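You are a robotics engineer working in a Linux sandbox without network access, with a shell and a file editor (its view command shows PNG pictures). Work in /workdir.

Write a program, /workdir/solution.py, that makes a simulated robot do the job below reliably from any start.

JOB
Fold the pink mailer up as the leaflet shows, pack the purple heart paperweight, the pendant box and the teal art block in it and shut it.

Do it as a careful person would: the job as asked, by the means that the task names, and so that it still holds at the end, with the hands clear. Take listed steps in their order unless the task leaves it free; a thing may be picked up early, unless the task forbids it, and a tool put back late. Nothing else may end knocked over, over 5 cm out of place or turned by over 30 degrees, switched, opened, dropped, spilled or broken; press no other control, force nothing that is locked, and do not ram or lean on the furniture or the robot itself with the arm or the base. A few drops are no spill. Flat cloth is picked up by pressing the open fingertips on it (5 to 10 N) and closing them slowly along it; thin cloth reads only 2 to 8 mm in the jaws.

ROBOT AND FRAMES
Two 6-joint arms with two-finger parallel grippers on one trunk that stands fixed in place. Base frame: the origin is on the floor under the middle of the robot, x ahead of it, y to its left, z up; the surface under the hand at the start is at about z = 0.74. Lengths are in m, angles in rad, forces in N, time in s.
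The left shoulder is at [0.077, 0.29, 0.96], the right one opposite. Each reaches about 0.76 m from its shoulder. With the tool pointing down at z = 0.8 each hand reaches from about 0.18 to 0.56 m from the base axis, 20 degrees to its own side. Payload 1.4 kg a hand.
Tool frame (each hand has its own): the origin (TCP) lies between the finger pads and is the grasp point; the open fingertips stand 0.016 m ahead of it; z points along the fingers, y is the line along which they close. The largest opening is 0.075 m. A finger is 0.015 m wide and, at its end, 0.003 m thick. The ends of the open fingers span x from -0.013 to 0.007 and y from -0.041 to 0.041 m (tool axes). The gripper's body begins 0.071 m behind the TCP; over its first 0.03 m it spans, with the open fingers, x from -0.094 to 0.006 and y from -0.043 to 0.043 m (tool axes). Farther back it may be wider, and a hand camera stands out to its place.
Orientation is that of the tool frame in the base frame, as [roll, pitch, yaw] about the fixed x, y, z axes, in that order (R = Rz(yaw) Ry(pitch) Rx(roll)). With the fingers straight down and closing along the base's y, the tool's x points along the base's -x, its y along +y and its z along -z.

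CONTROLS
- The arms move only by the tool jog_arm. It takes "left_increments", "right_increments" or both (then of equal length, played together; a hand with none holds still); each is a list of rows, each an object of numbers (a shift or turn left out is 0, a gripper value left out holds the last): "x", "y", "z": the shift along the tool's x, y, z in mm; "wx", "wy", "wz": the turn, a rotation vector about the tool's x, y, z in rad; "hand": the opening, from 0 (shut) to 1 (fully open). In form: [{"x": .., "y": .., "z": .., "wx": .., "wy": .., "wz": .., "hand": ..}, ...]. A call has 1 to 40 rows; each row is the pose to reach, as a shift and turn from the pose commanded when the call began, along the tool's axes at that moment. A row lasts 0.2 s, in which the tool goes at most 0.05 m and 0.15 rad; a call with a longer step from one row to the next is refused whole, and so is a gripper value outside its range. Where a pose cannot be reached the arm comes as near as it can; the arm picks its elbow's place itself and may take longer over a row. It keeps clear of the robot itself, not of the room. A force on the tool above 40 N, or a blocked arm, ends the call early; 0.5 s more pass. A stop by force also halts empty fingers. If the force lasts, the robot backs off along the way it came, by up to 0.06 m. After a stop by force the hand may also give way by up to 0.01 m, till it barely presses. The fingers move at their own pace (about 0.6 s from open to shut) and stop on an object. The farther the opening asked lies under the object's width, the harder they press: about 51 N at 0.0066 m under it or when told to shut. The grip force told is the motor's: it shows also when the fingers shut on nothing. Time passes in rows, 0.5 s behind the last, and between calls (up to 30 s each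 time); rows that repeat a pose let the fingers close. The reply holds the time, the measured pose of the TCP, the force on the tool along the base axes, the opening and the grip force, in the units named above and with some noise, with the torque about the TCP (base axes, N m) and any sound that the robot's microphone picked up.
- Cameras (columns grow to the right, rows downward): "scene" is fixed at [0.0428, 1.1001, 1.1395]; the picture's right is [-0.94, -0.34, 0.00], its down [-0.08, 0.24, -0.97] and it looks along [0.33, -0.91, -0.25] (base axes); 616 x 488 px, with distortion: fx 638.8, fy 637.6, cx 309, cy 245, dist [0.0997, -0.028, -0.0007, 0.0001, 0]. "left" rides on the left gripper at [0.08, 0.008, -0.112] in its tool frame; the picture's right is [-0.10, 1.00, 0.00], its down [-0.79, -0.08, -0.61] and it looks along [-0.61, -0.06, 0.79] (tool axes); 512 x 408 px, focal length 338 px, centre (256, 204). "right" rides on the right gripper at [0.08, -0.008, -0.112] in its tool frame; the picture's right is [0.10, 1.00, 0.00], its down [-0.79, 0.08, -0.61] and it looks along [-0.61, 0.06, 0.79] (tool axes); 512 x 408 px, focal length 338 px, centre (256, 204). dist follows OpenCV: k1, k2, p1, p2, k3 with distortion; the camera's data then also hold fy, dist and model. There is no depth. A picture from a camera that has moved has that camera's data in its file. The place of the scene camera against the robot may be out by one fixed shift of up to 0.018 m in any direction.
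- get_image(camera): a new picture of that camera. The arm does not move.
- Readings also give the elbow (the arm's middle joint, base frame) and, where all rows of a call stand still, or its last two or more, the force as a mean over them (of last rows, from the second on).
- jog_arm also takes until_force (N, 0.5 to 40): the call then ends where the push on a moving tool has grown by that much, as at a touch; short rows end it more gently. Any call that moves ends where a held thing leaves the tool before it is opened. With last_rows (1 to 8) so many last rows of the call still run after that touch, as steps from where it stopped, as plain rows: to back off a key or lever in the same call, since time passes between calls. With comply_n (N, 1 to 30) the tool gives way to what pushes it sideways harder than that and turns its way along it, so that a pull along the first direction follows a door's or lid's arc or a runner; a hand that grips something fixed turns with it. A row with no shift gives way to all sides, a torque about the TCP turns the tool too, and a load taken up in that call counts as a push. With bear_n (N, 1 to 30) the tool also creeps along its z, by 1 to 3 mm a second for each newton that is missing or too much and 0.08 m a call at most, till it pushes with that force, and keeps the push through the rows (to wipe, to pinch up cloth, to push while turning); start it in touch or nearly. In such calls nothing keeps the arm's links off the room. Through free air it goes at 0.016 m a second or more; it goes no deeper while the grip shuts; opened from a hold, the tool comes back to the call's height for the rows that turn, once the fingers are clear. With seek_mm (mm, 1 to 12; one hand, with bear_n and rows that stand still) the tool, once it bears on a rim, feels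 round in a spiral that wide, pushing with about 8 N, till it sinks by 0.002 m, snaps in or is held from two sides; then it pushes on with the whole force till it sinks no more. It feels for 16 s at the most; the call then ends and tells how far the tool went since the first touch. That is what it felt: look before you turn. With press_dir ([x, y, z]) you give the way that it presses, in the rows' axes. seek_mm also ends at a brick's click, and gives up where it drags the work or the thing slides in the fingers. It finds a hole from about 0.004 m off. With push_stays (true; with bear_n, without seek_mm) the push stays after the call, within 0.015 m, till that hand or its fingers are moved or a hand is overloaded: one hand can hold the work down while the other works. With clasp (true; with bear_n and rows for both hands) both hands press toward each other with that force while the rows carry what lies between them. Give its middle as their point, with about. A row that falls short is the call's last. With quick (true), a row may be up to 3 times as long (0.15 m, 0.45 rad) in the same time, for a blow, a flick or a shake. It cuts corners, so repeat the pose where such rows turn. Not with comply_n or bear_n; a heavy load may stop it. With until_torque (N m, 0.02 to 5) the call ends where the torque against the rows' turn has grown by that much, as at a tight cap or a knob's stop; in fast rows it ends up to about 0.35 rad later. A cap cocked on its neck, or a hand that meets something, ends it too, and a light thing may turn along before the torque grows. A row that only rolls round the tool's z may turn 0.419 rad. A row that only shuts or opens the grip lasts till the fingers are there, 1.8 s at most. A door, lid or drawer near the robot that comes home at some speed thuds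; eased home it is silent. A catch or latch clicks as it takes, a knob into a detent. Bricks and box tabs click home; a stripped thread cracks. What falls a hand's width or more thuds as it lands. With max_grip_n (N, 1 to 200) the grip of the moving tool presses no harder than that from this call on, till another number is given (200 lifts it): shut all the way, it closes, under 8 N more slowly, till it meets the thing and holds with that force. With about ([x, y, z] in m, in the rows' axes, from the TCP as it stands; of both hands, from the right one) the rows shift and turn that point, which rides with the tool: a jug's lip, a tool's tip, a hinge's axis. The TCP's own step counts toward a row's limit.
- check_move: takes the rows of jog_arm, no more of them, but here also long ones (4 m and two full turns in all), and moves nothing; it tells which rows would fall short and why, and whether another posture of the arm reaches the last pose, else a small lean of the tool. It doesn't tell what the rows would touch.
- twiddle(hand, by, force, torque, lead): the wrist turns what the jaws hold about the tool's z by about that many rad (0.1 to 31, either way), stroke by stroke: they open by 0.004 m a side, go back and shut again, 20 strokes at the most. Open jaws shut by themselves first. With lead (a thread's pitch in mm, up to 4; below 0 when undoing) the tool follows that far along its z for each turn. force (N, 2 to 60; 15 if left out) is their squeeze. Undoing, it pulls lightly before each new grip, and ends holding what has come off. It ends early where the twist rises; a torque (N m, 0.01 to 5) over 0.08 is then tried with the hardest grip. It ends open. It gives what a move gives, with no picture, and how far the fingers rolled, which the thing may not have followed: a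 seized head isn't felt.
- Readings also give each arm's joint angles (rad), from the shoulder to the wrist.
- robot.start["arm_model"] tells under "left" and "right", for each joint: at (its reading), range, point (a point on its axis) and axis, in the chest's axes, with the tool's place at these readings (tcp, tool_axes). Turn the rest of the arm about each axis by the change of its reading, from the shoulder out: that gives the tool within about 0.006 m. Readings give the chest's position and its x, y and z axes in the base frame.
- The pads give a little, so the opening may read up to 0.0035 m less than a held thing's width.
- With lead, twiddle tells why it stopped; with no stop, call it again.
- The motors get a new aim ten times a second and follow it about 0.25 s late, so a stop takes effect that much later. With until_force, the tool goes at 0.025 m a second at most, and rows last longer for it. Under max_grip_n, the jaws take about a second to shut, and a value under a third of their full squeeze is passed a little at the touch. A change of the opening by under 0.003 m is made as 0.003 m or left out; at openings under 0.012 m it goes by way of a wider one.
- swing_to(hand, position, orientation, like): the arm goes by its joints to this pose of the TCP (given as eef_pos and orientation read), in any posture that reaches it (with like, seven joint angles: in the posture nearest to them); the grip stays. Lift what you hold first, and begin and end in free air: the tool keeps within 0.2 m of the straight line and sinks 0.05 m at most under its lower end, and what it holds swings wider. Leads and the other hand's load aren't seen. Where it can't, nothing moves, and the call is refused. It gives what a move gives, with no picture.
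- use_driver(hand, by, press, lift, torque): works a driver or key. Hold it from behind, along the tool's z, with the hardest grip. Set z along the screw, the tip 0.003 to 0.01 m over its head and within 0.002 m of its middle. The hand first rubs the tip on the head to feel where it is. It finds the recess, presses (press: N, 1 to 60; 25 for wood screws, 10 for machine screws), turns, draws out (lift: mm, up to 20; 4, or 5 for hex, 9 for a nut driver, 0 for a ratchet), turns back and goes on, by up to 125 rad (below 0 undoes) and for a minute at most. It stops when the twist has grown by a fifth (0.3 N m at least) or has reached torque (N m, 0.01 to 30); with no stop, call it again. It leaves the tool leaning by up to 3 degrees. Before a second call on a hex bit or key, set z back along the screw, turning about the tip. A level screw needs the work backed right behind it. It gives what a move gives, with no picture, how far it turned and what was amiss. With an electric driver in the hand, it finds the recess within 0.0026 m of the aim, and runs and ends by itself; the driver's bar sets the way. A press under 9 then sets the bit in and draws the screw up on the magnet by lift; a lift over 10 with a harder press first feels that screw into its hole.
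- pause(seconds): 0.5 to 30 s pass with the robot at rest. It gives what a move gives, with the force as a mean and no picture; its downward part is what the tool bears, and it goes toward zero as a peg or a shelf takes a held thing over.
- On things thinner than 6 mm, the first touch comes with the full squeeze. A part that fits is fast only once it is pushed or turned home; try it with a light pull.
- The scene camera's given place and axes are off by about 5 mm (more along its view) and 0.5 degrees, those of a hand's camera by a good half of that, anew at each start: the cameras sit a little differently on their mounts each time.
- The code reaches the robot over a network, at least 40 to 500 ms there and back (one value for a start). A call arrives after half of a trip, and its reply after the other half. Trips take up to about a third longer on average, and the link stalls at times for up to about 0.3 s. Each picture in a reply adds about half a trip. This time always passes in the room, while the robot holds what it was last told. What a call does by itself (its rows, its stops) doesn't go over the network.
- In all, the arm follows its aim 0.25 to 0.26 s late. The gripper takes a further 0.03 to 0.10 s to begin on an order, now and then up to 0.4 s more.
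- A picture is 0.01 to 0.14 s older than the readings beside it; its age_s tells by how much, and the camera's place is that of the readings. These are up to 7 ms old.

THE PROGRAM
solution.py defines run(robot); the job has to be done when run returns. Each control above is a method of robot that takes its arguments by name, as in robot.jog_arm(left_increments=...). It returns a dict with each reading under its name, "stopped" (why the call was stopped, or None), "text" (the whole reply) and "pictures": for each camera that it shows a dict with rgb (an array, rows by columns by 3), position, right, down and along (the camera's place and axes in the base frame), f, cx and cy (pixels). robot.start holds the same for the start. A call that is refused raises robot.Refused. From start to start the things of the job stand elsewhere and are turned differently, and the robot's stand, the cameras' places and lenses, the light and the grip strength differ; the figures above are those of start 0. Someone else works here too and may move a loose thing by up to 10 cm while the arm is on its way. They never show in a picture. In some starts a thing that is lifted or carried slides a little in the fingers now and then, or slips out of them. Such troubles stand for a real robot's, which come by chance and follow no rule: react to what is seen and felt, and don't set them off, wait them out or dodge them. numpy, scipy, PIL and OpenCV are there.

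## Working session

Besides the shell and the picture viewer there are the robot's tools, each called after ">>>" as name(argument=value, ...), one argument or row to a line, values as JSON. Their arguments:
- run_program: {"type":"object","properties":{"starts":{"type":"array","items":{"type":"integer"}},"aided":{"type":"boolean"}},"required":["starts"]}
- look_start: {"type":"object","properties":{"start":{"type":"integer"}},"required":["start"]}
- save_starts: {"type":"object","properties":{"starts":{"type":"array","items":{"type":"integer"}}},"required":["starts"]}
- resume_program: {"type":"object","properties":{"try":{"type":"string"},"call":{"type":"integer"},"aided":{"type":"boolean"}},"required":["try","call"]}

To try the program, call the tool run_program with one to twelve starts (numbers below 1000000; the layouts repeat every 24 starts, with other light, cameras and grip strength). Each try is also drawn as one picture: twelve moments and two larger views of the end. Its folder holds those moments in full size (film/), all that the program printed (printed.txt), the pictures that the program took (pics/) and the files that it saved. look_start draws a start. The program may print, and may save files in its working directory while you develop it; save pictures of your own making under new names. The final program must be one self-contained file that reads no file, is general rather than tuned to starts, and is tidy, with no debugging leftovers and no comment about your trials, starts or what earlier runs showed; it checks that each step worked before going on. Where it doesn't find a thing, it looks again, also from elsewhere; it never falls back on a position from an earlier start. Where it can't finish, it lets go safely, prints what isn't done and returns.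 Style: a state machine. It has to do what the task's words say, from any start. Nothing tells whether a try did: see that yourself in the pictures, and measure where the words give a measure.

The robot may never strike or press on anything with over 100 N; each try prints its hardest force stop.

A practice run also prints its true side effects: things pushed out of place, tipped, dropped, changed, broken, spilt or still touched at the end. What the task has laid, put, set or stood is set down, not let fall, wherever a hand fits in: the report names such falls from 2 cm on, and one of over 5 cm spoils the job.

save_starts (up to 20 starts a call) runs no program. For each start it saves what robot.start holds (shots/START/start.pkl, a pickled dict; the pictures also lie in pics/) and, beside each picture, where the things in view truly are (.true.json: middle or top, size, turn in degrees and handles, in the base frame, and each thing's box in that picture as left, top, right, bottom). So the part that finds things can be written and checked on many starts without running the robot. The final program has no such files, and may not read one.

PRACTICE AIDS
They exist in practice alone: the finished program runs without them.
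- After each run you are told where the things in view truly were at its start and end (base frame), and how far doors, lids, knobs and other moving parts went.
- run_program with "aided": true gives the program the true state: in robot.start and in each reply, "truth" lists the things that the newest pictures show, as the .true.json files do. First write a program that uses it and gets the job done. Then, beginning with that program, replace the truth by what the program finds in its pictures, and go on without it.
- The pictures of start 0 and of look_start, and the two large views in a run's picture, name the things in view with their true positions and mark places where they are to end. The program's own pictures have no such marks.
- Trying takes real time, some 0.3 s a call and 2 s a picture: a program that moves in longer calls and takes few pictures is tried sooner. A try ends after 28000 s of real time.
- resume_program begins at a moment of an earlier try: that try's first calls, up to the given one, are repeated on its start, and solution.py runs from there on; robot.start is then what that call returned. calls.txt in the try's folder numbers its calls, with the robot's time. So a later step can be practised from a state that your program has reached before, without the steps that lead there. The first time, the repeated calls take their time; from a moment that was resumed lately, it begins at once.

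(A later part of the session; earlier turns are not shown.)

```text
truly, parts that move: pink mailer left lid wing turns from 90 (shut) to 0 (open) degrees: 0 at the start, 0 to 172 on the way, 97.9 at the end; pink mailer right inner wall turns from 90 (shut) to 0 (open) degrees: 0 at the start, -0.1 to 110 on the way, 84.4 at the end; pink mailer right back ear turns from 90 (shut) to 0 (open) degrees: 0 at the start, -0.1 to 150.9 on the way, 89.4 at the end; pink mailer right wall top turns from 90 (shut) to 0 (open) degrees: -0 at the start, -0 to 95 on the way, 94.8 at the end; pink mailer right outer wall turns from 90 (shut) to 0 (open) degrees: -0 at the start, -0.1 to 90.4 on the way, 89.5 at the end; pink mailer tuck flap turns from 90 (shut) to 0 (open) degrees: -0 at the start, -0 to 110.4 on the way, 88 at the end; pink mailer lid turns from 90 (shut) to 0 (open) degrees: -0 at the start, -27.2 to 91.5 on the way, 91.5 at the end; pink mailer right lid wing turns from 90 (shut) to 0 (open) degrees: 0 at the start, -0.2 to 172 on the way, 97.9 at the end
The mailer is folded, packed and shut.

start 23031: the program ran to its end; ended at 1049 s after 569 calls; force stops 0; side effects: none; picture: runs/111_start23031/film.png
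truly, at the start (base frame, m): pink mailer middle [0.413, -0.051, 0.741], turned -73.0 degrees; purple heart paperweight middle [0.583, 0.201, 0.748], turned 102.0 degrees; pink mailer inside top [0.416, -0.05, 0.743], turned -73.0 degrees; pendant box middle [0.479, 0.228, 0.748], turned 121.0 degrees; teal art block middle [0.503, -0.333, 0.748], turned 84.0 degrees; pink mailer front wall middle [0.336, -0.075, 0.741], turned to 0.0 degrees (shut 90.0, open 0.0); pink mailer right front ear middle [0.368, -0.177, 0.741], turned to -0.0 degrees (shut 90.0, open 0.0); pink mailer right outer wall middle [0.447, -0.164, 0.741], turned to -0.0 degrees (shut 90.0, open 0.0); pink mailer left front ear middle [0.306, 0.029, 0.741], turned to -0.0 degrees (shut 90.0, open 0.0); gold paste cup middle [0.41, 0.49, 0.768], turned -40.0 degrees; pink mailer right wall top middle [0.456, -0.195, 0.741], turned to -0.0 degrees (shut 90.0, open 0.0); pink mailer left outer wall middle [0.379, 0.061, 0.741], turned to -0.0 degrees (shut 90.0, open 0.0); pink mailer right inner wall middle [0.465, -0.225, 0.741], turned to -0.0 degrees (shut 90.0, open 0.0); pink mailer back wall middle [0.49, -0.028, 0.741], turned to -0.0 degrees (shut 90.0, open 0.0); small riser cup middle [0.41, 0.575, 0.76], turned -90.0 degrees; pink mailer right back ear middle [0.519, -0.131, 0.741], turned to 0.0 degrees (shut 90.0, open 0.0)
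truly, at the end (base frame, m): pink mailer middle [0.419, 0.004, 0.741], turned -90.0 degrees; pink mailer left wall top middle [0.419, 0.09, 0.799], turned to 93.7 degrees (shut 90.0, open 0.0); pink mailer right wall top middle [0.419, -0.081, 0.799], turned to 94.8 degrees (shut 90.0, open 0.0); pink mailer left outer wall middle [0.419, 0.093, 0.771], turned to 89.5 degrees (shut 90.0, open 0.0); pink mailer left lid wing middle [0.42, 0.079, 0.776], turned to 96.6 degrees (shut 90.0, open 0.0); pink mailer left inner wall middle [0.419, 0.086, 0.771], turned to 85.5 degrees (shut 90.0, open 0.0); pink mailer right outer wall middle [0.419, -0.084, 0.771], turned to 89.5 degrees (shut 90.0, open 0.0); pink mailer right lid wing middle [0.42, -0.07, 0.776], turned to 96.8 degrees (shut 90.0, open 0.0); pink mailer right inner wall middle [0.419, -0.077, 0.771], turned to 84.5 degrees (shut 90.0, open 0.0); pink mailer lid middle [0.419, 0.004, 0.797], turned to 91.5 degrees (shut 90.0, open 0.0); pink mailer front wall middle [0.367, 0.004, 0.77], turned to 89.2 degrees (shut 90.0, open 0.0); pink mailer tuck flap middle [0.37, 0.004, 0.769], turned to 88.1 degrees (shut 90.0, open 0.0); pink mailer back wall middle [0.47, 0.004, 0.771], turned to 91.2 degrees (shut 90.0, open 0.0); gold paste cup middle [0.41, 0.49, 0.768], turned -40.0 degrees; small riser cup middle [0.493, 0.49, 0.76], turned -20.0 degrees
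truly, parts that move: pink mailer front wall turns from 90 (shut) to 0 (open) degrees: 0 at the start, 0 to 143.9 on the way, 89.2 at the end; pink mailer right front ear turns from 90 (shut) to 0 (open) degrees: -0 at the start, -21 to 156.5 on the way, 89.4 at the end; pink mailer right outer wall turns from 90 (shut) to 0 (open) degrees: -0 at the start, -0.1 to 90.4 on the way, 89.5 at the end; pink mailer left front ear turns from 90 (shut) to 0 (open) degrees: -0 at the start, -21 to 159 on the way, 89.4 at the end; pink mailer right wall top turns from 90 (shut) to 0 (open) degrees: -0 at the start, -0 to 95.4 on the way, 94.8 at the end; pink mailer left outer wall turns from 90 (shut) to 0 (open) degrees: -0 at the start, -0 to 90.1 on the way, 89.5 at the end; pink mailer right inner wall turns from 90 (shut) to 0 (open) degrees: -0 at the start, -0.1 to 111.1 on the way, 84.5 at the end; pink mailer back wall turns from 90 (shut) to 0 (open) degrees: -0 at the start, -0 to 91.3 on the way, 91.2 at the end
The mailer is folded, packed and shut.

start 24040: the program ran to its end; ended at 1009 s after 514 calls; force stops 0; side effects: none; picture: runs/111_start24040/film.png
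truly, at the start (base frame, m): pink mailer middle [0.476, -0.124, 0.741], turned -84.0 degrees; purple heart paperweight middle [0.306, 0.204, 0.748], turned 0.0 degrees; pink mailer inside top [0.48, -0.123, 0.743], turned -84.0 degrees; pendant box middle [0.616, 0.105, 0.748], turned -48.0 degrees; teal art block middle [0.392, -0.353, 0.748], turned 131.0 degrees; pink mailer front wall middle [0.396, -0.132, 0.741], turned to 0.0 degrees (shut 90.0, open 0.0); pink mailer left front ear middle [0.386, -0.025, 0.741], turned to -0.0 degrees (shut 90.0, open 0.0); pink mailer right front ear middle [0.408, -0.239, 0.741], turned to -0.0 degrees (shut 90.0, open 0.0); pink mailer left inner wall middle [0.457, 0.057, 0.741], turned to -0.0 degrees (shut 90.0, open 0.0); pink mailer left wall top middle [0.461, 0.026, 0.741], turned to -0.0 degrees (shut 90.0, open 0.0); pink mailer left outer wall middle [0.464, -0.007, 0.741], turned to -0.0 degrees (shut 90.0, open 0.0); pink mailer right outer wall middle [0.488, -0.24, 0.741], turned to -0.0 degrees (shut 90.0, open 0.0); pink mailer right wall top middle [0.491, -0.273, 0.741], turned to -0.0 degrees (shut 90.0, open 0.0); pink mailer right inner wall middle [0.495, -0.304, 0.741], turned to -0.0 degrees (shut 90.0, open 0.0); pink mailer left back ear middle [0.544, -0.009, 0.741], turned to 0.0 degrees (shut 90.0, open 0.0); pink mailer back wall middle [0.556, -0.115, 0.741], turned to -0.0 degrees (shut 90.0, open 0.0)
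truly, at the end (base frame, m): pink mailer left wall top middle [0.441, 0.078, 0.799], turned to 94.0 degrees (shut 90.0, open 0.0); pink mailer right wall top middle [0.438, -0.092, 0.799], turned to 94.8 degrees (shut 90.0, open 0.0); pink mailer left outer wall middle [0.442, 0.082, 0.771], turned to 89.5 degrees (shut 90.0, open 0.0); pink mailer left lid wing middle [0.442, 0.067, 0.776], turned to 97.8 degrees (shut 90.0, open 0.0); pink mailer left inner wall middle [0.441, 0.075, 0.771], turned to 85.3 degrees (shut 90.0, open 0.0); pink mailer right outer wall middle [0.438, -0.095, 0.771], turned to 89.5 degrees (shut 90.0, open 0.0); pink mailer right lid wing middle [0.439, -0.081, 0.776], turned to 97.1 degrees (shut 90.0, open 0.0); pink mailer right inner wall middle [0.438, -0.088, 0.771], turned to 84.5 degrees (shut 90.0, open 0.0); pink mailer lid middle [0.44, -0.007, 0.797], turned to 91.5 degrees (shut 90.0, open 0.0); pink mailer front wall middle [0.388, -0.006, 0.77], turned to 89.3 degrees (shut 90.0, open 0.0); pink mailer tuck flap middle [0.391, -0.006, 0.769], turned to 88.0 degrees (shut 90.0, open 0.0); pink mailer back wall middle [0.491, -0.008, 0.771], turned to 91.2 degrees (shut 90.0, open 0.0); red paste cup middle [0.526, 0.44, 0.768], turned -90.0 degrees; alcohol dropper middle [0.609, 0.44, 0.789], turned -90.0 degrees
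truly, parts that move: pink mailer front wall turns from 90 (shut) to 0 (open) degrees: 0 at the start, 0 to 144.1 on the way, 89.3 at the end; pink mailer left front ear turns from 90 (shut) to 0 (open) degrees: -0 at the start, -21.5 to 157.3 on the way, 89.4 at the end; pink mailer right front ear turns from 90 (shut) to 0 (open) degrees: -0 at the start, -21.5 to 157.8 on the way, 89.4 at the end; pink mailer left inner wall turns from 90 (shut) to 0 (open) degrees: -0 at the start, -0 to 111.2 on the way, 85.3 at the end; pink mailer left wall top turns from 90 (shut) to 0 (open) degrees: -0 at the start, -0 to 95.1 on the way, 94 at the end; pink mailer left outer wall turns from 90 (shut) to 0 (open) degrees: -0 at the start, -0.1 to 90 on the way, 89.5 at the end; pink mailer right outer wall turns from 90 (shut) to 0 (open) degrees: -0 at the start, -0 to 90.3 on the way, 89.5 at the end; pink mailer right wall top turns from 90 (shut) to 0 (open) degrees: -0 at the start, -0 to 95.1 on the way, 94.8 at the end
The mailer is folded, packed and shut.

start 25049: the program ran to its end; ended at 991 s after 546 calls; force stops 0; side effects: none; picture: runs/111_start25049/film.png
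truly, at the start (base frame, m): pink mailer middle [0.477, -0.018, 0.741], turned -67.0 degrees; purple heart paperweight middle [0.341, 0.23, 0.748], turned 125.0 degrees; pink mailer inside top [0.481, -0.017, 0.743], turned -67.0 degrees; pendant box middle [0.494, 0.246, 0.748], turned 69.0 degrees; teal art block middle [0.332, -0.241, 0.748], turned -54.0 degrees; pink mailer left front ear middle [0.362, 0.049, 0.741], turned to -0.0 degrees (shut 90.0, open 0.0); pink mailer front wall middle [0.404, -0.05, 0.741], turned to 0.0 degrees (shut 90.0, open 0.0); pink mailer left inner wall middle [0.406, 0.148, 0.741], turned to -0.0 degrees (shut 90.0, open 0.0); pink mailer left wall top middle [0.418, 0.119, 0.741], turned to -0.0 degrees (shut 90.0, open 0.0); pink mailer left outer wall middle [0.431, 0.09, 0.741], turned to -0.0 degrees (shut 90.0, open 0.0); pink mailer right front ear middle [0.447, -0.148, 0.741], turned to -0.0 degrees (shut 90.0, open 0.0); pink mailer left back ear middle [0.507, 0.112, 0.741], turned to 0.0 degrees (shut 90.0, open 0.0); pink mailer right outer wall middle [0.524, -0.126, 0.741], turned to -0.0 degrees (shut 90.0, open 0.0); pink mailer right wall top middle [0.537, -0.156, 0.741], turned to -0.0 degrees (shut 90.0, open 0.0); pink mailer back wall middle [0.551, 0.014, 0.741], turned to -0.0 degrees (shut 90.0, open 0.0); pink mailer left lid wing middle [0.585, 0.135, 0.741], turned to 0.0 degrees (shut 90.0, open 0.0)
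truly, at the end (base frame, m): pink mailer left wall top middle [0.434, 0.088, 0.799], turned to 93.8 degrees (shut 90.0, open 0.0); pink mailer right wall top middle [0.426, -0.083, 0.799], turned to 94.8 degrees (shut 90.0, open 0.0); pink mailer left outer wall middle [0.434, 0.091, 0.771], turned to 89.5 degrees (shut 90.0, open 0.0); pink mailer left lid wing middle [0.434, 0.077, 0.776], turned to 96.7 degrees (shut 90.0, open 0.0); pink mailer right outer wall middle [0.426, -0.086, 0.771], turned to 89.5 degrees (shut 90.0, open 0.0); pink mailer left inner wall middle [0.433, 0.084, 0.771], turned to 85.4 degrees (shut 90.0, open 0.0); pink mailer right lid wing middle [0.428, -0.072, 0.776], turned to 96.6 degrees (shut 90.0, open 0.0); pink mailer right inner wall middle [0.426, -0.079, 0.771], turned to 84.4 degrees (shut 90.0, open 0.0); pink mailer lid middle [0.43, 0.002, 0.797], turned to 91.5 degrees (shut 90.0, open 0.0); pink mailer front wall middle [0.378, 0.005, 0.77], turned to 89.3 degrees (shut 90.0, open 0.0); pink mailer tuck flap middle [0.381, 0.005, 0.769], turned to 88.0 degrees (shut 90.0, open 0.0); pink mailer back wall middle [0.481, 0.0, 0.771], turned to 91.2 degrees (shut 90.0, open 0.0); gold paste cup middle [0.36, 0.44, 0.768], turned -40.0 degrees; small riser cup middle [0.443, 0.44, 0.76], turned -20.0 degrees; red paste cup middle [0.526, 0.44, 0.768], turned -90.0 degrees; mailer leaflet middle [0.554, -0.525, 0.873], turned -120.0 degrees
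truly, parts that move: pink mailer left front ear turns from 90 (shut) to 0 (open) degrees: -0 at the start, -21.6 to 158.6 on the way, 89.4 at the end; pink mailer front wall turns from 90 (shut) to 0 (open) degrees: 0 at the start, 0 to 144.1 on the way, 89.3 at the end; pink mailer left inner wall turns from 90 (shut) to 0 (open) degrees: -0 at the start, -0 to 110.4 on the way, 85.4 at the end; pink mailer left wall top turns from 90 (shut) to 0 (open) degrees: -0 at the start, -0 to 94.9 on the way, 93.8 at the end; pink mailer left outer wall turns from 90 (shut) to 0 (open) degrees: -0 at the start, -0.1 to 90.2 on the way, 89.5 at the end; pink mailer right front ear turns from 90 (shut) to 0 (open) degrees: -0 at the start, -21.6 to 159.4 on the way, 89.4 at the end; pink mailer left back ear turns from 90 (shut) to 0 (open) degrees: 0 at the start, -0.1 to 165.2 on the way, 89.5 at the end; pink mailer right outer wall turns from 90 (shut) to 0 (open) degrees: -0 at the start, -0.1 to 90.3 on the way, 89.5 at the end
The mailer is folded, packed and shut.

start 26058: the program ran to its end; ended at 1012 s after 541 calls; force stops 0; side effects: none; picture: runs/111_start26058/film.png
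truly, at the start (base frame, m): pink mailer middle [0.418, -0.032, 0.741], turned -69.0 degrees; purple heart paperweight middle [0.47, 0.277, 0.748], turned -135.0 degrees; pink mailer inside top [0.421, -0.031, 0.743], turned -69.0 degrees; pendant box middle [0.597, 0.21, 0.748], turned -45.0 degrees; teal art block middle [0.446, -0.336, 0.748], turned -27.0 degrees; gold paste cup middle [0.41, 0.49, 0.768], turned -40.0 degrees; small riser cup middle [0.41, 0.575, 0.76], turned -90.0 degrees; pink mailer right front ear middle [0.383, -0.161, 0.741], turned to -0.0 degrees (shut 90.0, open 0.0); pink mailer right outer wall middle [0.461, -0.142, 0.741], turned to -0.0 degrees (shut 90.0, open 0.0); pink mailer front wall middle [0.343, -0.062, 0.741], turned to 0.0 degrees (shut 90.0, open 0.0); pink mailer right wall top middle [0.473, -0.172, 0.741], turned to -0.0 degrees (shut 90.0, open 0.0); pink mailer right inner wall middle [0.484, -0.201, 0.741], turned to -0.0 degrees (shut 90.0, open 0.0); silver paste cup middle [0.493, 0.575, 0.768], turned 10.0 degrees; small riser cup middle [0.493, 0.49, 0.76], turned -20.0 degrees; pink mailer right back ear middle [0.531, -0.103, 0.741], turned to 0.0 degrees (shut 90.0, open 0.0); pink mailer left front ear middle [0.305, 0.039, 0.741], turned to -0.0 degrees (shut 90.0, open 0.0)
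truly, at the end (base frame, m): pink mailer left wall top middle [0.418, 0.081, 0.799], turned to 94.4 degrees (shut 90.0, open 0.0); pink mailer right wall top middle [0.424, -0.089, 0.799], turned to 94.8 degrees (shut 90.0, open 0.0); pink mailer left outer wall middle [0.418, 0.085, 0.771], turned to 89.5 degrees (shut 90.0, open 0.0); pink mailer left lid wing middle [0.42, 0.071, 0.776], turned to 97.0 degrees (shut 90.0, open 0.0); pink mailer left inner wall middle [0.418, 0.077, 0.771], turned to 84.9 degrees (shut 90.0, open 0.0); pink mailer right outer wall middle [0.424, -0.092, 0.771], turned to 89.5 degrees (shut 90.0, open 0.0); pink mailer right lid wing middle [0.424, -0.078, 0.776], turned to 96.7 degrees (shut 90.0, open 0.0); pink mailer right inner wall middle [0.423, -0.085, 0.771], turned to 84.4 degrees (shut 90.0, open 0.0); pink mailer lid middle [0.421, -0.004, 0.797], turned to 91.5 degrees (shut 90.0, open 0.0); pink mailer front wall middle [0.369, -0.006, 0.77], turned to 89.3 degrees (shut 90.0, open 0.0); pink mailer tuck flap middle [0.372, -0.005, 0.769], turned to 88.0 degrees (shut 90.0, open 0.0); pink mailer back wall middle [0.472, -0.002, 0.771], turned to 91.2 degrees (shut 90.0, open 0.0); small riser cup middle [0.493, 0.49, 0.76], turned -20.0 degrees
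truly, parts that move: pink mailer right front ear turns from 90 (shut) to 0 (open) degrees: -0 at the start, -23.1 to 158 on the way, 89.4 at the end; pink mailer right outer wall turns from 90 (shut) to 0 (open) degrees: -0 at the start, -0.1 to 90.4 on the way, 89.5 at the end; pink mailer front wall turns from 90 (shut) to 0 (open) degrees: 0 at the start, 0 to 144.6 on the way, 89.3 at the end; pink mailer right wall top turns from 90 (shut) to 0 (open) degrees: -0 at the start, -0 to 95.2 on the way, 94.8 at the end; pink mailer right inner wall turns from 90 (shut) to 0 (open) degrees: -0 at the start, -0 to 110.6 on the way, 84.4 at the end; pink mailer right back ear turns from 90 (shut) to 0 (open) degrees: 0 at the start, 0 to 151.1 on the way, 89.4 at the end; pink mailer left front ear turns from 90 (shut) to 0 (open) degrees: -0 at the start, -23.1 to 156.9 on the way, 89.4 at the end; pink mailer back wall turns from 90 (shut) to 0 (open) degrees: -0 at the start, -0 to 91.3 on the way, 91.2 at the end
Trying to pack the three things: stopped in row 17 (right hand): the held thing left the tool; the commanded pose is now the measured one
The mailer is folded, packed and shut.

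start 27067: the program ran to its end; ended at 940 s after 502 calls; force stops 1, the hardest at 40 N; side effects: none; picture: runs/111_start27067/film.png
truly, at the start (base frame, m): pink mailer middle [0.364, -0.106, 0.741], turned -57.0 degrees; purple heart paperweight middle [0.512, 0.234, 0.748], turned 60.0 degrees; pink mailer inside top [0.368, -0.104, 0.743], turned -57.0 degrees; pendant box middle [0.374, 0.136, 0.748], turned 159.0 degrees; teal art block middle [0.38, -0.367, 0.748], turned 121.0 degrees; pink mailer right front ear middle [0.357, -0.239, 0.741], turned to -0.0 degrees (shut 90.0, open 0.0); pink mailer right wall top middle [0.447, -0.231, 0.741], turned to -0.0 degrees (shut 90.0, open 0.0); pink mailer right outer wall middle [0.429, -0.204, 0.741], turned to -0.0 degrees (shut 90.0, open 0.0); pink mailer right inner wall middle [0.464, -0.258, 0.741], turned to -0.0 degrees (shut 90.0, open 0.0); pink mailer left inner wall middle [0.265, 0.045, 0.741], turned to -0.0 degrees (shut 90.0, open 0.0); pink mailer left back ear middle [0.371, 0.027, 0.741], turned to 0.0 degrees (shut 90.0, open 0.0); pink mailer left wall top middle [0.282, 0.019, 0.741], turned to -0.0 degrees (shut 90.0, open 0.0); pink mailer front wall middle [0.297, -0.15, 0.741], turned to 0.0 degrees (shut 90.0, open 0.0); pink mailer left outer wall middle [0.3, -0.008, 0.741], turned to -0.0 degrees (shut 90.0, open 0.0); pink mailer left lid wing middle [0.444, 0.064, 0.741], turned to 0.0 degrees (shut 90.0, open 0.0); pink mailer right back ear middle [0.489, -0.152, 0.741], turned to 0.0 degrees (shut 90.0, open 0.0)
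truly, at the end (base frame, m): pink mailer left wall top middle [0.451, 0.086, 0.799], turned to 93.7 degrees (shut 90.0, open 0.0); pink mailer right wall top middle [0.443, -0.084, 0.799], turned to 94.8 degrees (shut 90.0, open 0.0); pink mailer left outer wall middle [0.451, 0.089, 0.771], turned to 89.5 degrees (shut 90.0, open 0.0); pink mailer left lid wing middle [0.451, 0.075, 0.776], turned to 97.0 degrees (shut 90.0, open 0.0); pink mailer left inner wall middle [0.45, 0.082, 0.771], turned to 85.6 degrees (shut 90.0, open 0.0); pink mailer right outer wall middle [0.443, -0.087, 0.771], turned to 89.5 degrees (shut 90.0, open 0.0); pink mailer right lid wing middle [0.444, -0.073, 0.776], turned to 97.5 degrees (shut 90.0, open 0.0); pink mailer right inner wall middle [0.443, -0.08, 0.771], turned to 84.4 degrees (shut 90.0, open 0.0); pink mailer lid middle [0.447, 0.001, 0.797], turned to 91.5 degrees (shut 90.0, open 0.0); pink mailer front wall middle [0.395, 0.003, 0.77], turned to 89.3 degrees (shut 90.0, open 0.0); pink mailer tuck flap middle [0.398, 0.003, 0.769], turned to 88.0 degrees (shut 90.0, open 0.0); pink mailer back wall middle [0.498, -0.001, 0.771], turned to 91.2 degrees (shut 90.0, open 0.0); gold paste cup middle [0.36, 0.44, 0.768], turned -40.0 degrees; small riser cup middle [0.443, 0.44, 0.76], turned -20.0 degrees; red paste cup middle [0.526, 0.44, 0.768], turned -90.0 degrees; small riser cup middle [0.36, 0.525, 0.76], turned -90.0 degrees
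truly, parts that move: pink mailer right front ear turns from 90 (shut) to 0 (open) degrees: -0 at the start, -22.9 to 156.7 on the way, 89.4 at the end; pink mailer right wall top turns from 90 (shut) to 0 (open) degrees: -0 at the start, -0 to 95.2 on the way, 94.8 at the end; pink mailer right outer wall turns from 90 (shut) to 0 (open) degrees: -0 at the start, -0 to 90.3 on the way, 89.5 at the end; pink mailer right inner wall turns from 90 (shut) to 0 (open) degrees: -0 at the start, -0 to 111.1 on the way, 84.4 at the end; pink mailer left inner wall turns from 90 (shut) to 0 (open) degrees: -0 at the start, -0 to 110.9 on the way, 85.6 at the end; pink mailer left back ear turns from 90 (shut) to 0 (open) degrees: 0 at the start, -0.1 to 164.9 on the way, 89.5 at the end; pink mailer left wall top turns from 90 (shut) to 0 (open) degrees: -0 at the start, -0 to 95.2 on the way, 93.7 at the end; pink mailer front wall turns from 90 (shut) to 0 (open) degrees: 0 at the start, 0 to 144.6 on the way, 89.3 at the end
Trying to stand the front wall up: stopped in row 1 (left hand): the force on the tool passed its limit at 40 N (the readings are from after the stop); the commanded pose is now the measured one
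The mailer is folded, packed and shut.

start 28076: the program ran to its end; ended at 1049 s after 550 calls; force stops 0; side effects: none; picture: runs/111_start28076/film.png
truly, at the start (base frame, m): pink mailer middle [0.442, -0.065, 0.741], turned -71.0 degrees; purple heart paperweight middle [0.706, 0.207, 0.748], turned -86.0 degrees; pink mailer inside top [0.446, -0.064, 0.743], turned -71.0 degrees; pendant box middle [0.502, 0.212, 0.748], turned -105.0 degrees; teal art block middle [0.478, -0.402, 0.748], turned -74.0 degrees; pink mailer left inner wall middle [0.383, 0.106, 0.741], turned to -0.0 degrees (shut 90.0, open 0.0); pink mailer front wall middle [0.366, -0.091, 0.741], turned to 0.0 degrees (shut 90.0, open 0.0); pink mailer left wall top middle [0.393, 0.076, 0.741], turned to -0.0 degrees (shut 90.0, open 0.0); pink mailer right front ear middle [0.402, -0.193, 0.741], turned to -0.0 degrees (shut 90.0, open 0.0); pink mailer left outer wall middle [0.404, 0.046, 0.741], turned to -0.0 degrees (shut 90.0, open 0.0); pink mailer left front ear middle [0.332, 0.01, 0.741], turned to -0.0 degrees (shut 90.0, open 0.0); pink mailer left back ear middle [0.482, 0.062, 0.741], turned to 0.0 degrees (shut 90.0, open 0.0); pink mailer right outer wall middle [0.48, -0.176, 0.741], turned to -0.0 degrees (shut 90.0, open 0.0); pink mailer right wall top middle [0.491, -0.207, 0.741], turned to -0.0 degrees (shut 90.0, open 0.0); pink mailer right inner wall middle [0.501, -0.237, 0.741], turned to -0.0 degrees (shut 90.0, open 0.0); pink mailer left lid wing middle [0.561, 0.08, 0.741], turned to 0.0 degrees (shut 90.0, open 0.0)
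truly, at the end (base frame, m): pink mailer left wall top middle [0.425, 0.08, 0.799], turned to 94.4 degrees (shut 90.0, open 0.0); pink mailer right wall top middle [0.438, -0.09, 0.799], turned to 94.9 degrees (shut 90.0, open 0.0); pink mailer left outer wall middle [0.425, 0.083, 0.771], turned to 89.5 degrees (shut 90.0, open 0.0); pink mailer left lid wing middle [0.427, 0.069, 0.776], turned to 97.4 degrees (shut 90.0, open 0.0); pink mailer left inner wall middle [0.425, 0.076, 0.771], turned to 84.9 degrees (shut 90.0, open 0.0); pink mailer right outer wall middle [0.438, -0.094, 0.771], turned to 89.5 degrees (shut 90.0, open 0.0); pink mailer right lid wing middle [0.438, -0.079, 0.776], turned to 97.4 degrees (shut 90.0, open 0.0); pink mailer right inner wall middle [0.438, -0.086, 0.771], turned to 84.4 degrees (shut 90.0, open 0.0); pink mailer lid middle [0.432, -0.005, 0.797], turned to 91.5 degrees (shut 90.0, open 0.0); pink mailer front wall middle [0.38, -0.009, 0.77], turned to 89.2 degrees (shut 90.0, open 0.0); pink mailer tuck flap middle [0.383, -0.009, 0.769], turned to 88.1 degrees (shut 90.0, open 0.0); pink mailer back wall middle [0.482, -0.001, 0.771], turned to 91.2 degrees (shut 90.0, open 0.0); gold paste cup middle [0.41, 0.44, 0.768], turned -40.0 degrees; small riser cup middle [0.493, 0.44, 0.76], turned -20.0 degrees; red paste cup middle [0.576, 0.44, 0.768], turned -90.0 degrees; small riser cup middle [0.41, 0.525, 0.76], turned -90.0 degrees
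truly, parts that move: pink mailer left inner wall turns from 90 (shut) to 0 (open) degrees: -0 at the start, -0 to 110.9 on the way, 84.9 at the end; pink mailer front wall turns from 90 (shut) to 0 (open) degrees: 0 at the start, 0 to 143.7 on the way, 89.2 at the end; pink mailer left wall top turns from 90 (shut) to 0 (open) degrees: -0 at the start, -0 to 95.2 on the way, 94.4 at the end; pink mailer right front ear turns from 90 (shut) to 0 (open) degrees: -0 at the start, -20.7 to 157.6 on the way, 89.4 at the end; pink mailer left outer wall turns from 90 (shut) to 0 (open) degrees: -0 at the start, -0 to 90.5 on the way, 89.5 at the end; pink mailer left front ear turns from 90 (shut) to 0 (open) degrees: -0 at the start, -20.7 to 158.4 on the way, 89.4 at the end; pink mailer left back ear turns from 90 (shut) to 0 (open) degrees: 0 at the start, -0.1 to 165.2 on the way, 89.5 at the end; pink mailer right outer wall turns from 90 (shut) to 0 (open) degrees: -0 at the start, -0 to 90.4 on the way, 89.5 at the end
Trying to pack the three things: stopped in row 15 (left hand): the held thing left the tool; the commanded pose is now the measured one
The mailer is folded, packed and shut.

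start 29085: the program ran to its end; ended at 1008 s after 557 calls; force stops 0; side effects: none; picture: runs/111_start29085/film.png
truly, at the start (base frame, m): pink mailer middle [0.424, -0.103, 0.741], turned -85.0 degrees; purple heart paperweight middle [0.331, 0.224, 0.748], turned -52.0 degrees; pink mailer inside top [0.428, -0.103, 0.743], turned -85.0 degrees; pendant box middle [0.499, 0.125, 0.748], turned 123.0 degrees; teal art block middle [0.415, -0.444, 0.748], turned -122.0 degrees; pink mailer right front ear middle [0.355, -0.218, 0.741], turned to -0.0 degrees (shut 90.0, open 0.0); pink mailer front wall middle [0.344, -0.111, 0.741], turned to 0.0 degrees (shut 90.0, open 0.0); pink mailer left inner wall middle [0.407, 0.077, 0.741], turned to -0.0 degrees (shut 90.0, open 0.0); pink mailer right outer wall middle [0.435, -0.22, 0.741], turned to -0.0 degrees (shut 90.0, open 0.0); pink mailer left front ear middle [0.335, -0.004, 0.741], turned to -0.0 degrees (shut 90.0, open 0.0); pink mailer left wall top middle [0.41, 0.046, 0.741], turned to -0.0 degrees (shut 90.0, open 0.0); pink mailer right wall top middle [0.438, -0.253, 0.741], turned to -0.0 degrees (shut 90.0, open 0.0); pink mailer left outer wall middle [0.413, 0.014, 0.741], turned to -0.0 degrees (shut 90.0, open 0.0); pink mailer right inner wall middle [0.441, -0.284, 0.741], turned to -0.0 degrees (shut 90.0, open 0.0); pink mailer right back ear middle [0.513, -0.203, 0.741], turned to 0.0 degrees (shut 90.0, open 0.0); pink mailer back wall middle [0.504, -0.096, 0.741], turned to -0.0 degrees (shut 90.0, open 0.0)
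truly, at the end (base frame, m): pink mailer left wall top middle [0.43, 0.077, 0.799], turned to 94.1 degrees (shut 90.0, open 0.0); pink mailer right wall top middle [0.436, -0.094, 0.799], turned to 94.8 degrees (shut 90.0, open 0.0); pink mailer left outer wall middle [0.43, 0.08, 0.771], turned to 89.5 degrees (shut 90.0, open 0.0); pink mailer left lid wing middle [0.431, 0.066, 0.776], turned to 98.0 degrees (shut 90.0, open 0.0); pink mailer left inner wall middle [0.43, 0.073, 0.771], turned to 85.2 degrees (shut 90.0, open 0.0); pink mailer right outer wall middle [0.436, -0.097, 0.771], turned to 89.5 degrees (shut 90.0, open 0.0); pink mailer right lid wing middle [0.437, -0.083, 0.776], turned to 97.4 degrees (shut 90.0, open 0.0); pink mailer right inner wall middle [0.436, -0.09, 0.771], turned to 84.4 degrees (shut 90.0, open 0.0); pink mailer lid middle [0.433, -0.008, 0.797], turned to 91.5 degrees (shut 90.0, open 0.0); pink mailer front wall middle [0.381, -0.01, 0.77], turned to 89.3 degrees (shut 90.0, open 0.0); pink mailer tuck flap middle [0.384, -0.01, 0.769], turned to 88.0 degrees (shut 90.0, open 0.0); pink mailer back wall middle [0.484, -0.007, 0.771], turned to 91.2 degrees (shut 90.0, open 0.0); gold paste cup middle [0.36, 0.44, 0.768], turned -40.0 degrees; small riser cup middle [0.443, 0.44, 0.76], turned -20.0 degrees; red paste cup middle [0.526, 0.44, 0.768], turned -90.0 degrees; silver paste cup middle [0.443, 0.525, 0.768], turned 10.0 degrees
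truly, parts that move: pink mailer right front ear turns from 90 (shut) to 0 (open) degrees: -0 at the start, -18.7 to 157.8 on the way, 89.4 at the end; pink mailer front wall turns from 90 (shut) to 0 (open) degrees: 0 at the start, 0 to 143 on the way, 89.3 at the end; pink mailer left inner wall turns from 90 (shut) to 0 (open) degrees: -0 at the start, -0 to 110.9 on the way, 85.2 at the end; pink mailer right outer wall turns from 90 (shut) to 0 (open) degrees: -0 at the start, -0.1 to 90.4 on the way, 89.5 at the end; pink mailer left front ear turns from 90 (shut) to 0 (open) degrees: -0 at the start, -18.7 to 158.4 on the way, 89.4 at the end; pink mailer left wall top turns from 90 (shut) to 0 (open) degrees: -0 at the start, -0 to 95.2 on the way, 94.1 at the end; pink mailer right wall top turns from 90 (shut) to 0 (open) degrees: -0 at the start, -0 to 95.1 on the way, 94.8 at the end; pink mailer left outer wall turns from 90 (shut) to 0 (open) degrees: -0 at the start, -0 to 90.3 on the way, 89.5 at the end
Trying to move the purple heart paperweight out of the way: the purple heart paperweight is not between the fingers
The mailer is folded, packed and shut.

start 30094: the program ran to its end; ended at 1066 s after 526 calls; force stops 0; side effects: none; picture: runs/111_start30094/film.png
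truly, at the start (base frame, m): pink mailer middle [0.411, 0.013, 0.741], turned -71.0 degrees; purple heart paperweight middle [0.484, 0.335, 0.748], turned -84.0 degrees; pink mailer inside top [0.415, 0.014, 0.743], turned -71.0 degrees; pendant box middle [0.469, 0.238, 0.748], turned -150.0 degrees; teal art block middle [0.458, -0.329, 0.748], turned -156.0 degrees; pink mailer front wall middle [0.335, -0.013, 0.741], turned to 0.0 degrees (shut 90.0, open 0.0); pink mailer right front ear middle [0.371, -0.114, 0.741], turned to -0.0 degrees (shut 90.0, open 0.0); gold paste cup middle [0.41, 0.49, 0.768], turned -40.0 degrees; small riser cup middle [0.41, 0.575, 0.76], turned -90.0 degrees; pink mailer left front ear middle [0.301, 0.089, 0.741], turned to -0.0 degrees (shut 90.0, open 0.0); pink mailer right outer wall middle [0.45, -0.098, 0.741], turned to -0.0 degrees (shut 90.0, open 0.0); pink mailer right wall top middle [0.46, -0.128, 0.741], turned to -0.0 degrees (shut 90.0, open 0.0); pink mailer right inner wall middle [0.47, -0.158, 0.741], turned to -0.0 degrees (shut 90.0, open 0.0); small riser cup middle [0.493, 0.49, 0.76], turned -20.0 degrees; pink mailer left outer wall middle [0.372, 0.124, 0.741], turned to -0.0 degrees (shut 90.0, open 0.0); silver paste cup middle [0.493, 0.575, 0.768], turned 10.0 degrees
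truly, at the end (base frame, m): pink mailer left wall top middle [0.417, 0.078, 0.799], turned to 94.3 degrees (shut 90.0, open 0.0); pink mailer right wall top middle [0.417, -0.092, 0.799], turned to 94.9 degrees (shut 90.0, open 0.0); pink mailer left outer wall middle [0.417, 0.081, 0.771], turned to 89.5 degrees (shut 90.0, open 0.0); pink mailer left lid wing middle [0.418, 0.067, 0.776], turned to 97.5 degrees (shut 90.0, open 0.0); pink mailer right outer wall middle [0.417, -0.096, 0.771], turned to 89.5 degrees (shut 90.0, open 0.0); pink mailer left inner wall middle [0.417, 0.074, 0.771], turned to 85.0 degrees (shut 90.0, open 0.0); pink mailer right lid wing middle [0.418, -0.081, 0.776], turned to 99.1 degrees (shut 90.0, open 0.0); pink mailer right inner wall middle [0.417, -0.088, 0.771], turned to 84.4 degrees (shut 90.0, open 0.0); pink mailer lid middle [0.418, -0.007, 0.797], turned to 91.4 degrees (shut 90.0, open 0.0); pink mailer front wall middle [0.365, -0.007, 0.77], turned to 89.2 degrees (shut 90.0, open 0.0); pink mailer tuck flap middle [0.368, -0.007, 0.769], turned to 88.1 degrees (shut 90.0, open 0.0); pink mailer back wall middle [0.468, -0.007, 0.771], turned to 91.2 degrees (shut 90.0, open 0.0); gold paste cup middle [0.41, 0.49, 0.768], turned -40.0 degrees; small riser cup middle [0.493, 0.49, 0.76], turned -20.0 degrees
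truly, parts that move: pink mailer front wall turns from 90 (shut) to 0 (open) degrees: 0 at the start, 0 to 144.4 on the way, 89.2 at the end; pink mailer right front ear turns from 90 (shut) to 0 (open) degrees: -0 at the start, -22.6 to 157.1 on the way, 89.4 at the end; pink mailer left front ear turns from 90 (shut) to 0 (open) degrees: -0 at the start, -22.6 to 158.1 on the way, 89.4 at the end; pink mailer right outer wall turns from 90 (shut) to 0 (open) degrees: -0 at the start, -0.1 to 90.3 on the way, 89.5 at the end; pink mailer right wall top turns from 90 (shut) to 0 (open) degrees: -0 at the start, -0 to 95.1 on the way, 94.9 at the end; pink mailer right inner wall turns from 90 (shut) to 0 (open) degrees: -0 at the start, -0 to 111.2 on the way, 84.4 at the end; pink mailer left outer wall turns from 90 (shut) to 0 (open) degrees: -0 at the start, -0 to 90.2 on the way, 89.5 at the end; pink mailer left inner wall turns from 90 (shut) to 0 (open) degrees: -0 at the start, -0 to 110.9 on the way, 85 at the end
The mailer is folded, packed and shut.

start 31103: the program ran to its end; ended at 980 s after 513 calls; force stops 0; side effects: none; picture: runs/111_start31103/film.png
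truly, at the start (base frame, m): pink mailer middle [0.396, -0.119, 0.741], turned -106.0 degrees; purple heart paperweight middle [0.417, 0.199, 0.748], turned -88.0 degrees; pink mailer inside top [0.399, -0.121, 0.743], turned -106.0 degrees; pendant box middle [0.552, 0.044, 0.748], turned -87.0 degrees; teal art block middle [0.433, -0.371, 0.748], turned -26.0 degrees; pink mailer left front ear middle [0.35, 0.006, 0.741], turned to -0.0 degrees (shut 90.0, open 0.0); pink mailer right front ear middle [0.29, -0.2, 0.741], turned to -0.0 degrees (shut 90.0, open 0.0); pink mailer front wall middle [0.319, -0.097, 0.741], turned to 0.0 degrees (shut 90.0, open 0.0); pink mailer right outer wall middle [0.363, -0.232, 0.741], turned to -0.0 degrees (shut 90.0, open 0.0); pink mailer right wall top middle [0.354, -0.263, 0.741], turned to -0.0 degrees (shut 90.0, open 0.0); pink mailer left wall top middle [0.438, 0.024, 0.741], turned to -0.0 degrees (shut 90.0, open 0.0); pink mailer right inner wall middle [0.345, -0.293, 0.741], turned to -0.0 degrees (shut 90.0, open 0.0); pink mailer left inner wall middle [0.446, 0.055, 0.741], turned to -0.0 degrees (shut 90.0, open 0.0); pink mailer left outer wall middle [0.428, -0.007, 0.741], turned to -0.0 degrees (shut 90.0, open 0.0); pink mailer right back ear middle [0.441, -0.245, 0.741], turned to 0.0 degrees (shut 90.0, open 0.0); pink mailer back wall middle [0.473, -0.142, 0.741], turned to -0.0 degrees (shut 90.0, open 0.0)
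truly, at the end (base frame, m): pink mailer left wall top middle [0.433, 0.081, 0.799], turned to 94.0 degrees (shut 90.0, open 0.0); pink mailer right wall top middle [0.416, -0.088, 0.799], turned to 94.9 degrees (shut 90.0, open 0.0); pink mailer left lid wing middle [0.433, 0.07, 0.776], turned to 98.4 degrees (shut 90.0, open 0.0); pink mailer left outer wall middle [0.434, 0.085, 0.771], turned to 89.5 degrees (shut 90.0, open 0.0); pink mailer left inner wall middle [0.433, 0.078, 0.771], turned to 85.3 degrees (shut 90.0, open 0.0); pink mailer right outer wall middle [0.416, -0.091, 0.771], turned to 89.5 degrees (shut 90.0, open 0.0); pink mailer right lid wing middle [0.418, -0.077, 0.776], turned to 98.1 degrees (shut 90.0, open 0.0); pink mailer right inner wall middle [0.417, -0.084, 0.771], turned to 84.4 degrees (shut 90.0, open 0.0); pink mailer lid middle [0.425, -0.003, 0.797], turned to 91.5 degrees (shut 90.0, open 0.0); pink mailer front wall middle [0.373, 0.002, 0.77], turned to 89.2 degrees (shut 90.0, open 0.0); pink mailer tuck flap middle [0.376, 0.002, 0.769], turned to 88.1 degrees (shut 90.0, open 0.0); pink mailer back wall middle [0.475, -0.008, 0.771], turned to 91.2 degrees (shut 90.0, open 0.0); gold paste cup middle [0.41, 0.39, 0.768], turned -40.0 degrees; small riser cup middle [0.493, 0.39, 0.76], turned -20.0 degrees; red paste cup middle [0.576, 0.39, 0.768], turned -90.0 degrees; small riser cup middle [0.41, 0.475, 0.76], turned -90.0 degrees
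truly, parts that move: pink mailer left front ear turns from 90 (shut) to 0 (open) degrees: -0 at the start, -13.7 to 158.6 on the way, 89.4 at the end; pink mailer right front ear turns from 90 (shut) to 0 (open) degrees: -0 at the start, -13.7 to 159.9 on the way, 89.4 at the end; pink mailer front wall turns from 90 (shut) to 0 (open) degrees: 0 at the start, 0 to 141.4 on the way, 89.2 at the end; pink mailer right outer wall turns from 90 (shut) to 0 (open) degrees: -0 at the start, -0 to 90.2 on the way, 89.5 at the end; pink mailer right wall top turns from 90 (shut) to 0 (open) degrees: -0 at the start, -0 to 95.2 on the way, 94.9 at the end; pink mailer left wall top turns from 90 (shut) to 0 (open) degrees: -0 at the start, -0 to 95.1 on the way, 94 at the end; pink mailer right inner wall turns from 90 (shut) to 0 (open) degrees: -0 at the start, -0 to 110.7 on the way, 84.4 at the end; pink mailer left inner wall turns from 90 (shut) to 0 (open) degrees: -0 at the start, -0 to 109.8 on the way, 85.3 at the end
The mailer is folded, packed and shut.
```

```bash
cd /workdir && cmp solution.py tmp/final_b.py && echo same && wc -l solution.py && ls runs | grep '^111' && ls runs/111_start26058 runs/111_start26058/film && ls runs/111_start26058/pics | tail -30 && grep -nE "open\(|pickle|truth|imwrite|\.save\(|np\.load" solution.py
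```

```text
same
2095 solution.py
111_start20004
111_start21013
111_start22022
111_start23031
111_start24040
111_start25049
111_start26058
111_start27067
111_start28076
111_start29085
111_start30094
111_start31103
runs/111_start26058:
calls.txt
film
film.png
pics
printed.txt
solution.py

runs/111_start26058/film:
00_0s.png
01_34s.png
02_71s.png
03_106s.png
04_153s.png
05_221s.png
06_334s.png
07_473s.png
08_661s.png
09_774s.png
10_909s.png
11_1012s.png
492_left.json
492_left.png
494_left.json
494_left.png
497_right.json
497_right.png
501_right.json
501_right.png
502_left.json
502_left.png
525_right.json
525_right.png
526_left.json
526_left.png
549_right.json
549_right.png
550_left.json
550_left.png
568_right.json
568_right.png
569_left.json
569_left.png
586_right.json
586_right.png
587_left.json
587_left.png
596_right.json
596_right.png
597_left.json
597_left.png
```

```bash
cd /workdir && for d in runs/111_*; do echo "== $d"; cat $d/printed.txt | tail -15; done
```

```text
== runs/111_start20004
Trying to pack the three things: the purple heart paperweight is not between the fingers
The mailer is folded, packed and shut.
== runs/111_start21013
Trying to move the pendant box out of the way: the pendant box is not between the fingers
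Trying to pack the three things: the pendant box is not between the fingers
Trying to pack the three things: the pendant box is not between the fingers
Trying to pack the three things: the pendant box is not between the fingers
The mailer is folded, packed and shut.
== runs/111_start22022
The mailer is folded, packed and shut.
== runs/111_start23031
The mailer is folded, packed and shut.
== runs/111_start24040
The mailer is folded, packed and shut.
== runs/111_start25049
The mailer is folded, packed and shut.
== runs/111_start26058
Trying to pack the three things: stopped in row 17 (right hand): the held thing left the tool; the commanded pose is now the measured one
The mailer is folded, packed and shut.
== runs/111_start27067
Trying to stand the front wall up: stopped in row 1 (left hand): the force on the tool passed its limit at 40 N (the readings are from after the stop); the commanded pose is now the measured one
The mailer is folded, packed and shut.
== runs/111_start28076
Trying to pack the three things: stopped in row 15 (left hand): the held thing left the tool; the commanded pose is now the measured one
The mailer is folded, packed and shut.
== runs/111_start29085
Trying to move the purple heart paperweight out of the way: the purple heart paperweight is not between the fingers
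The mailer is folded, packed and shut.
== runs/111_start30094
The mailer is folded, packed and shut.
== runs/111_start31103
The mailer is folded, packed and shut.
```

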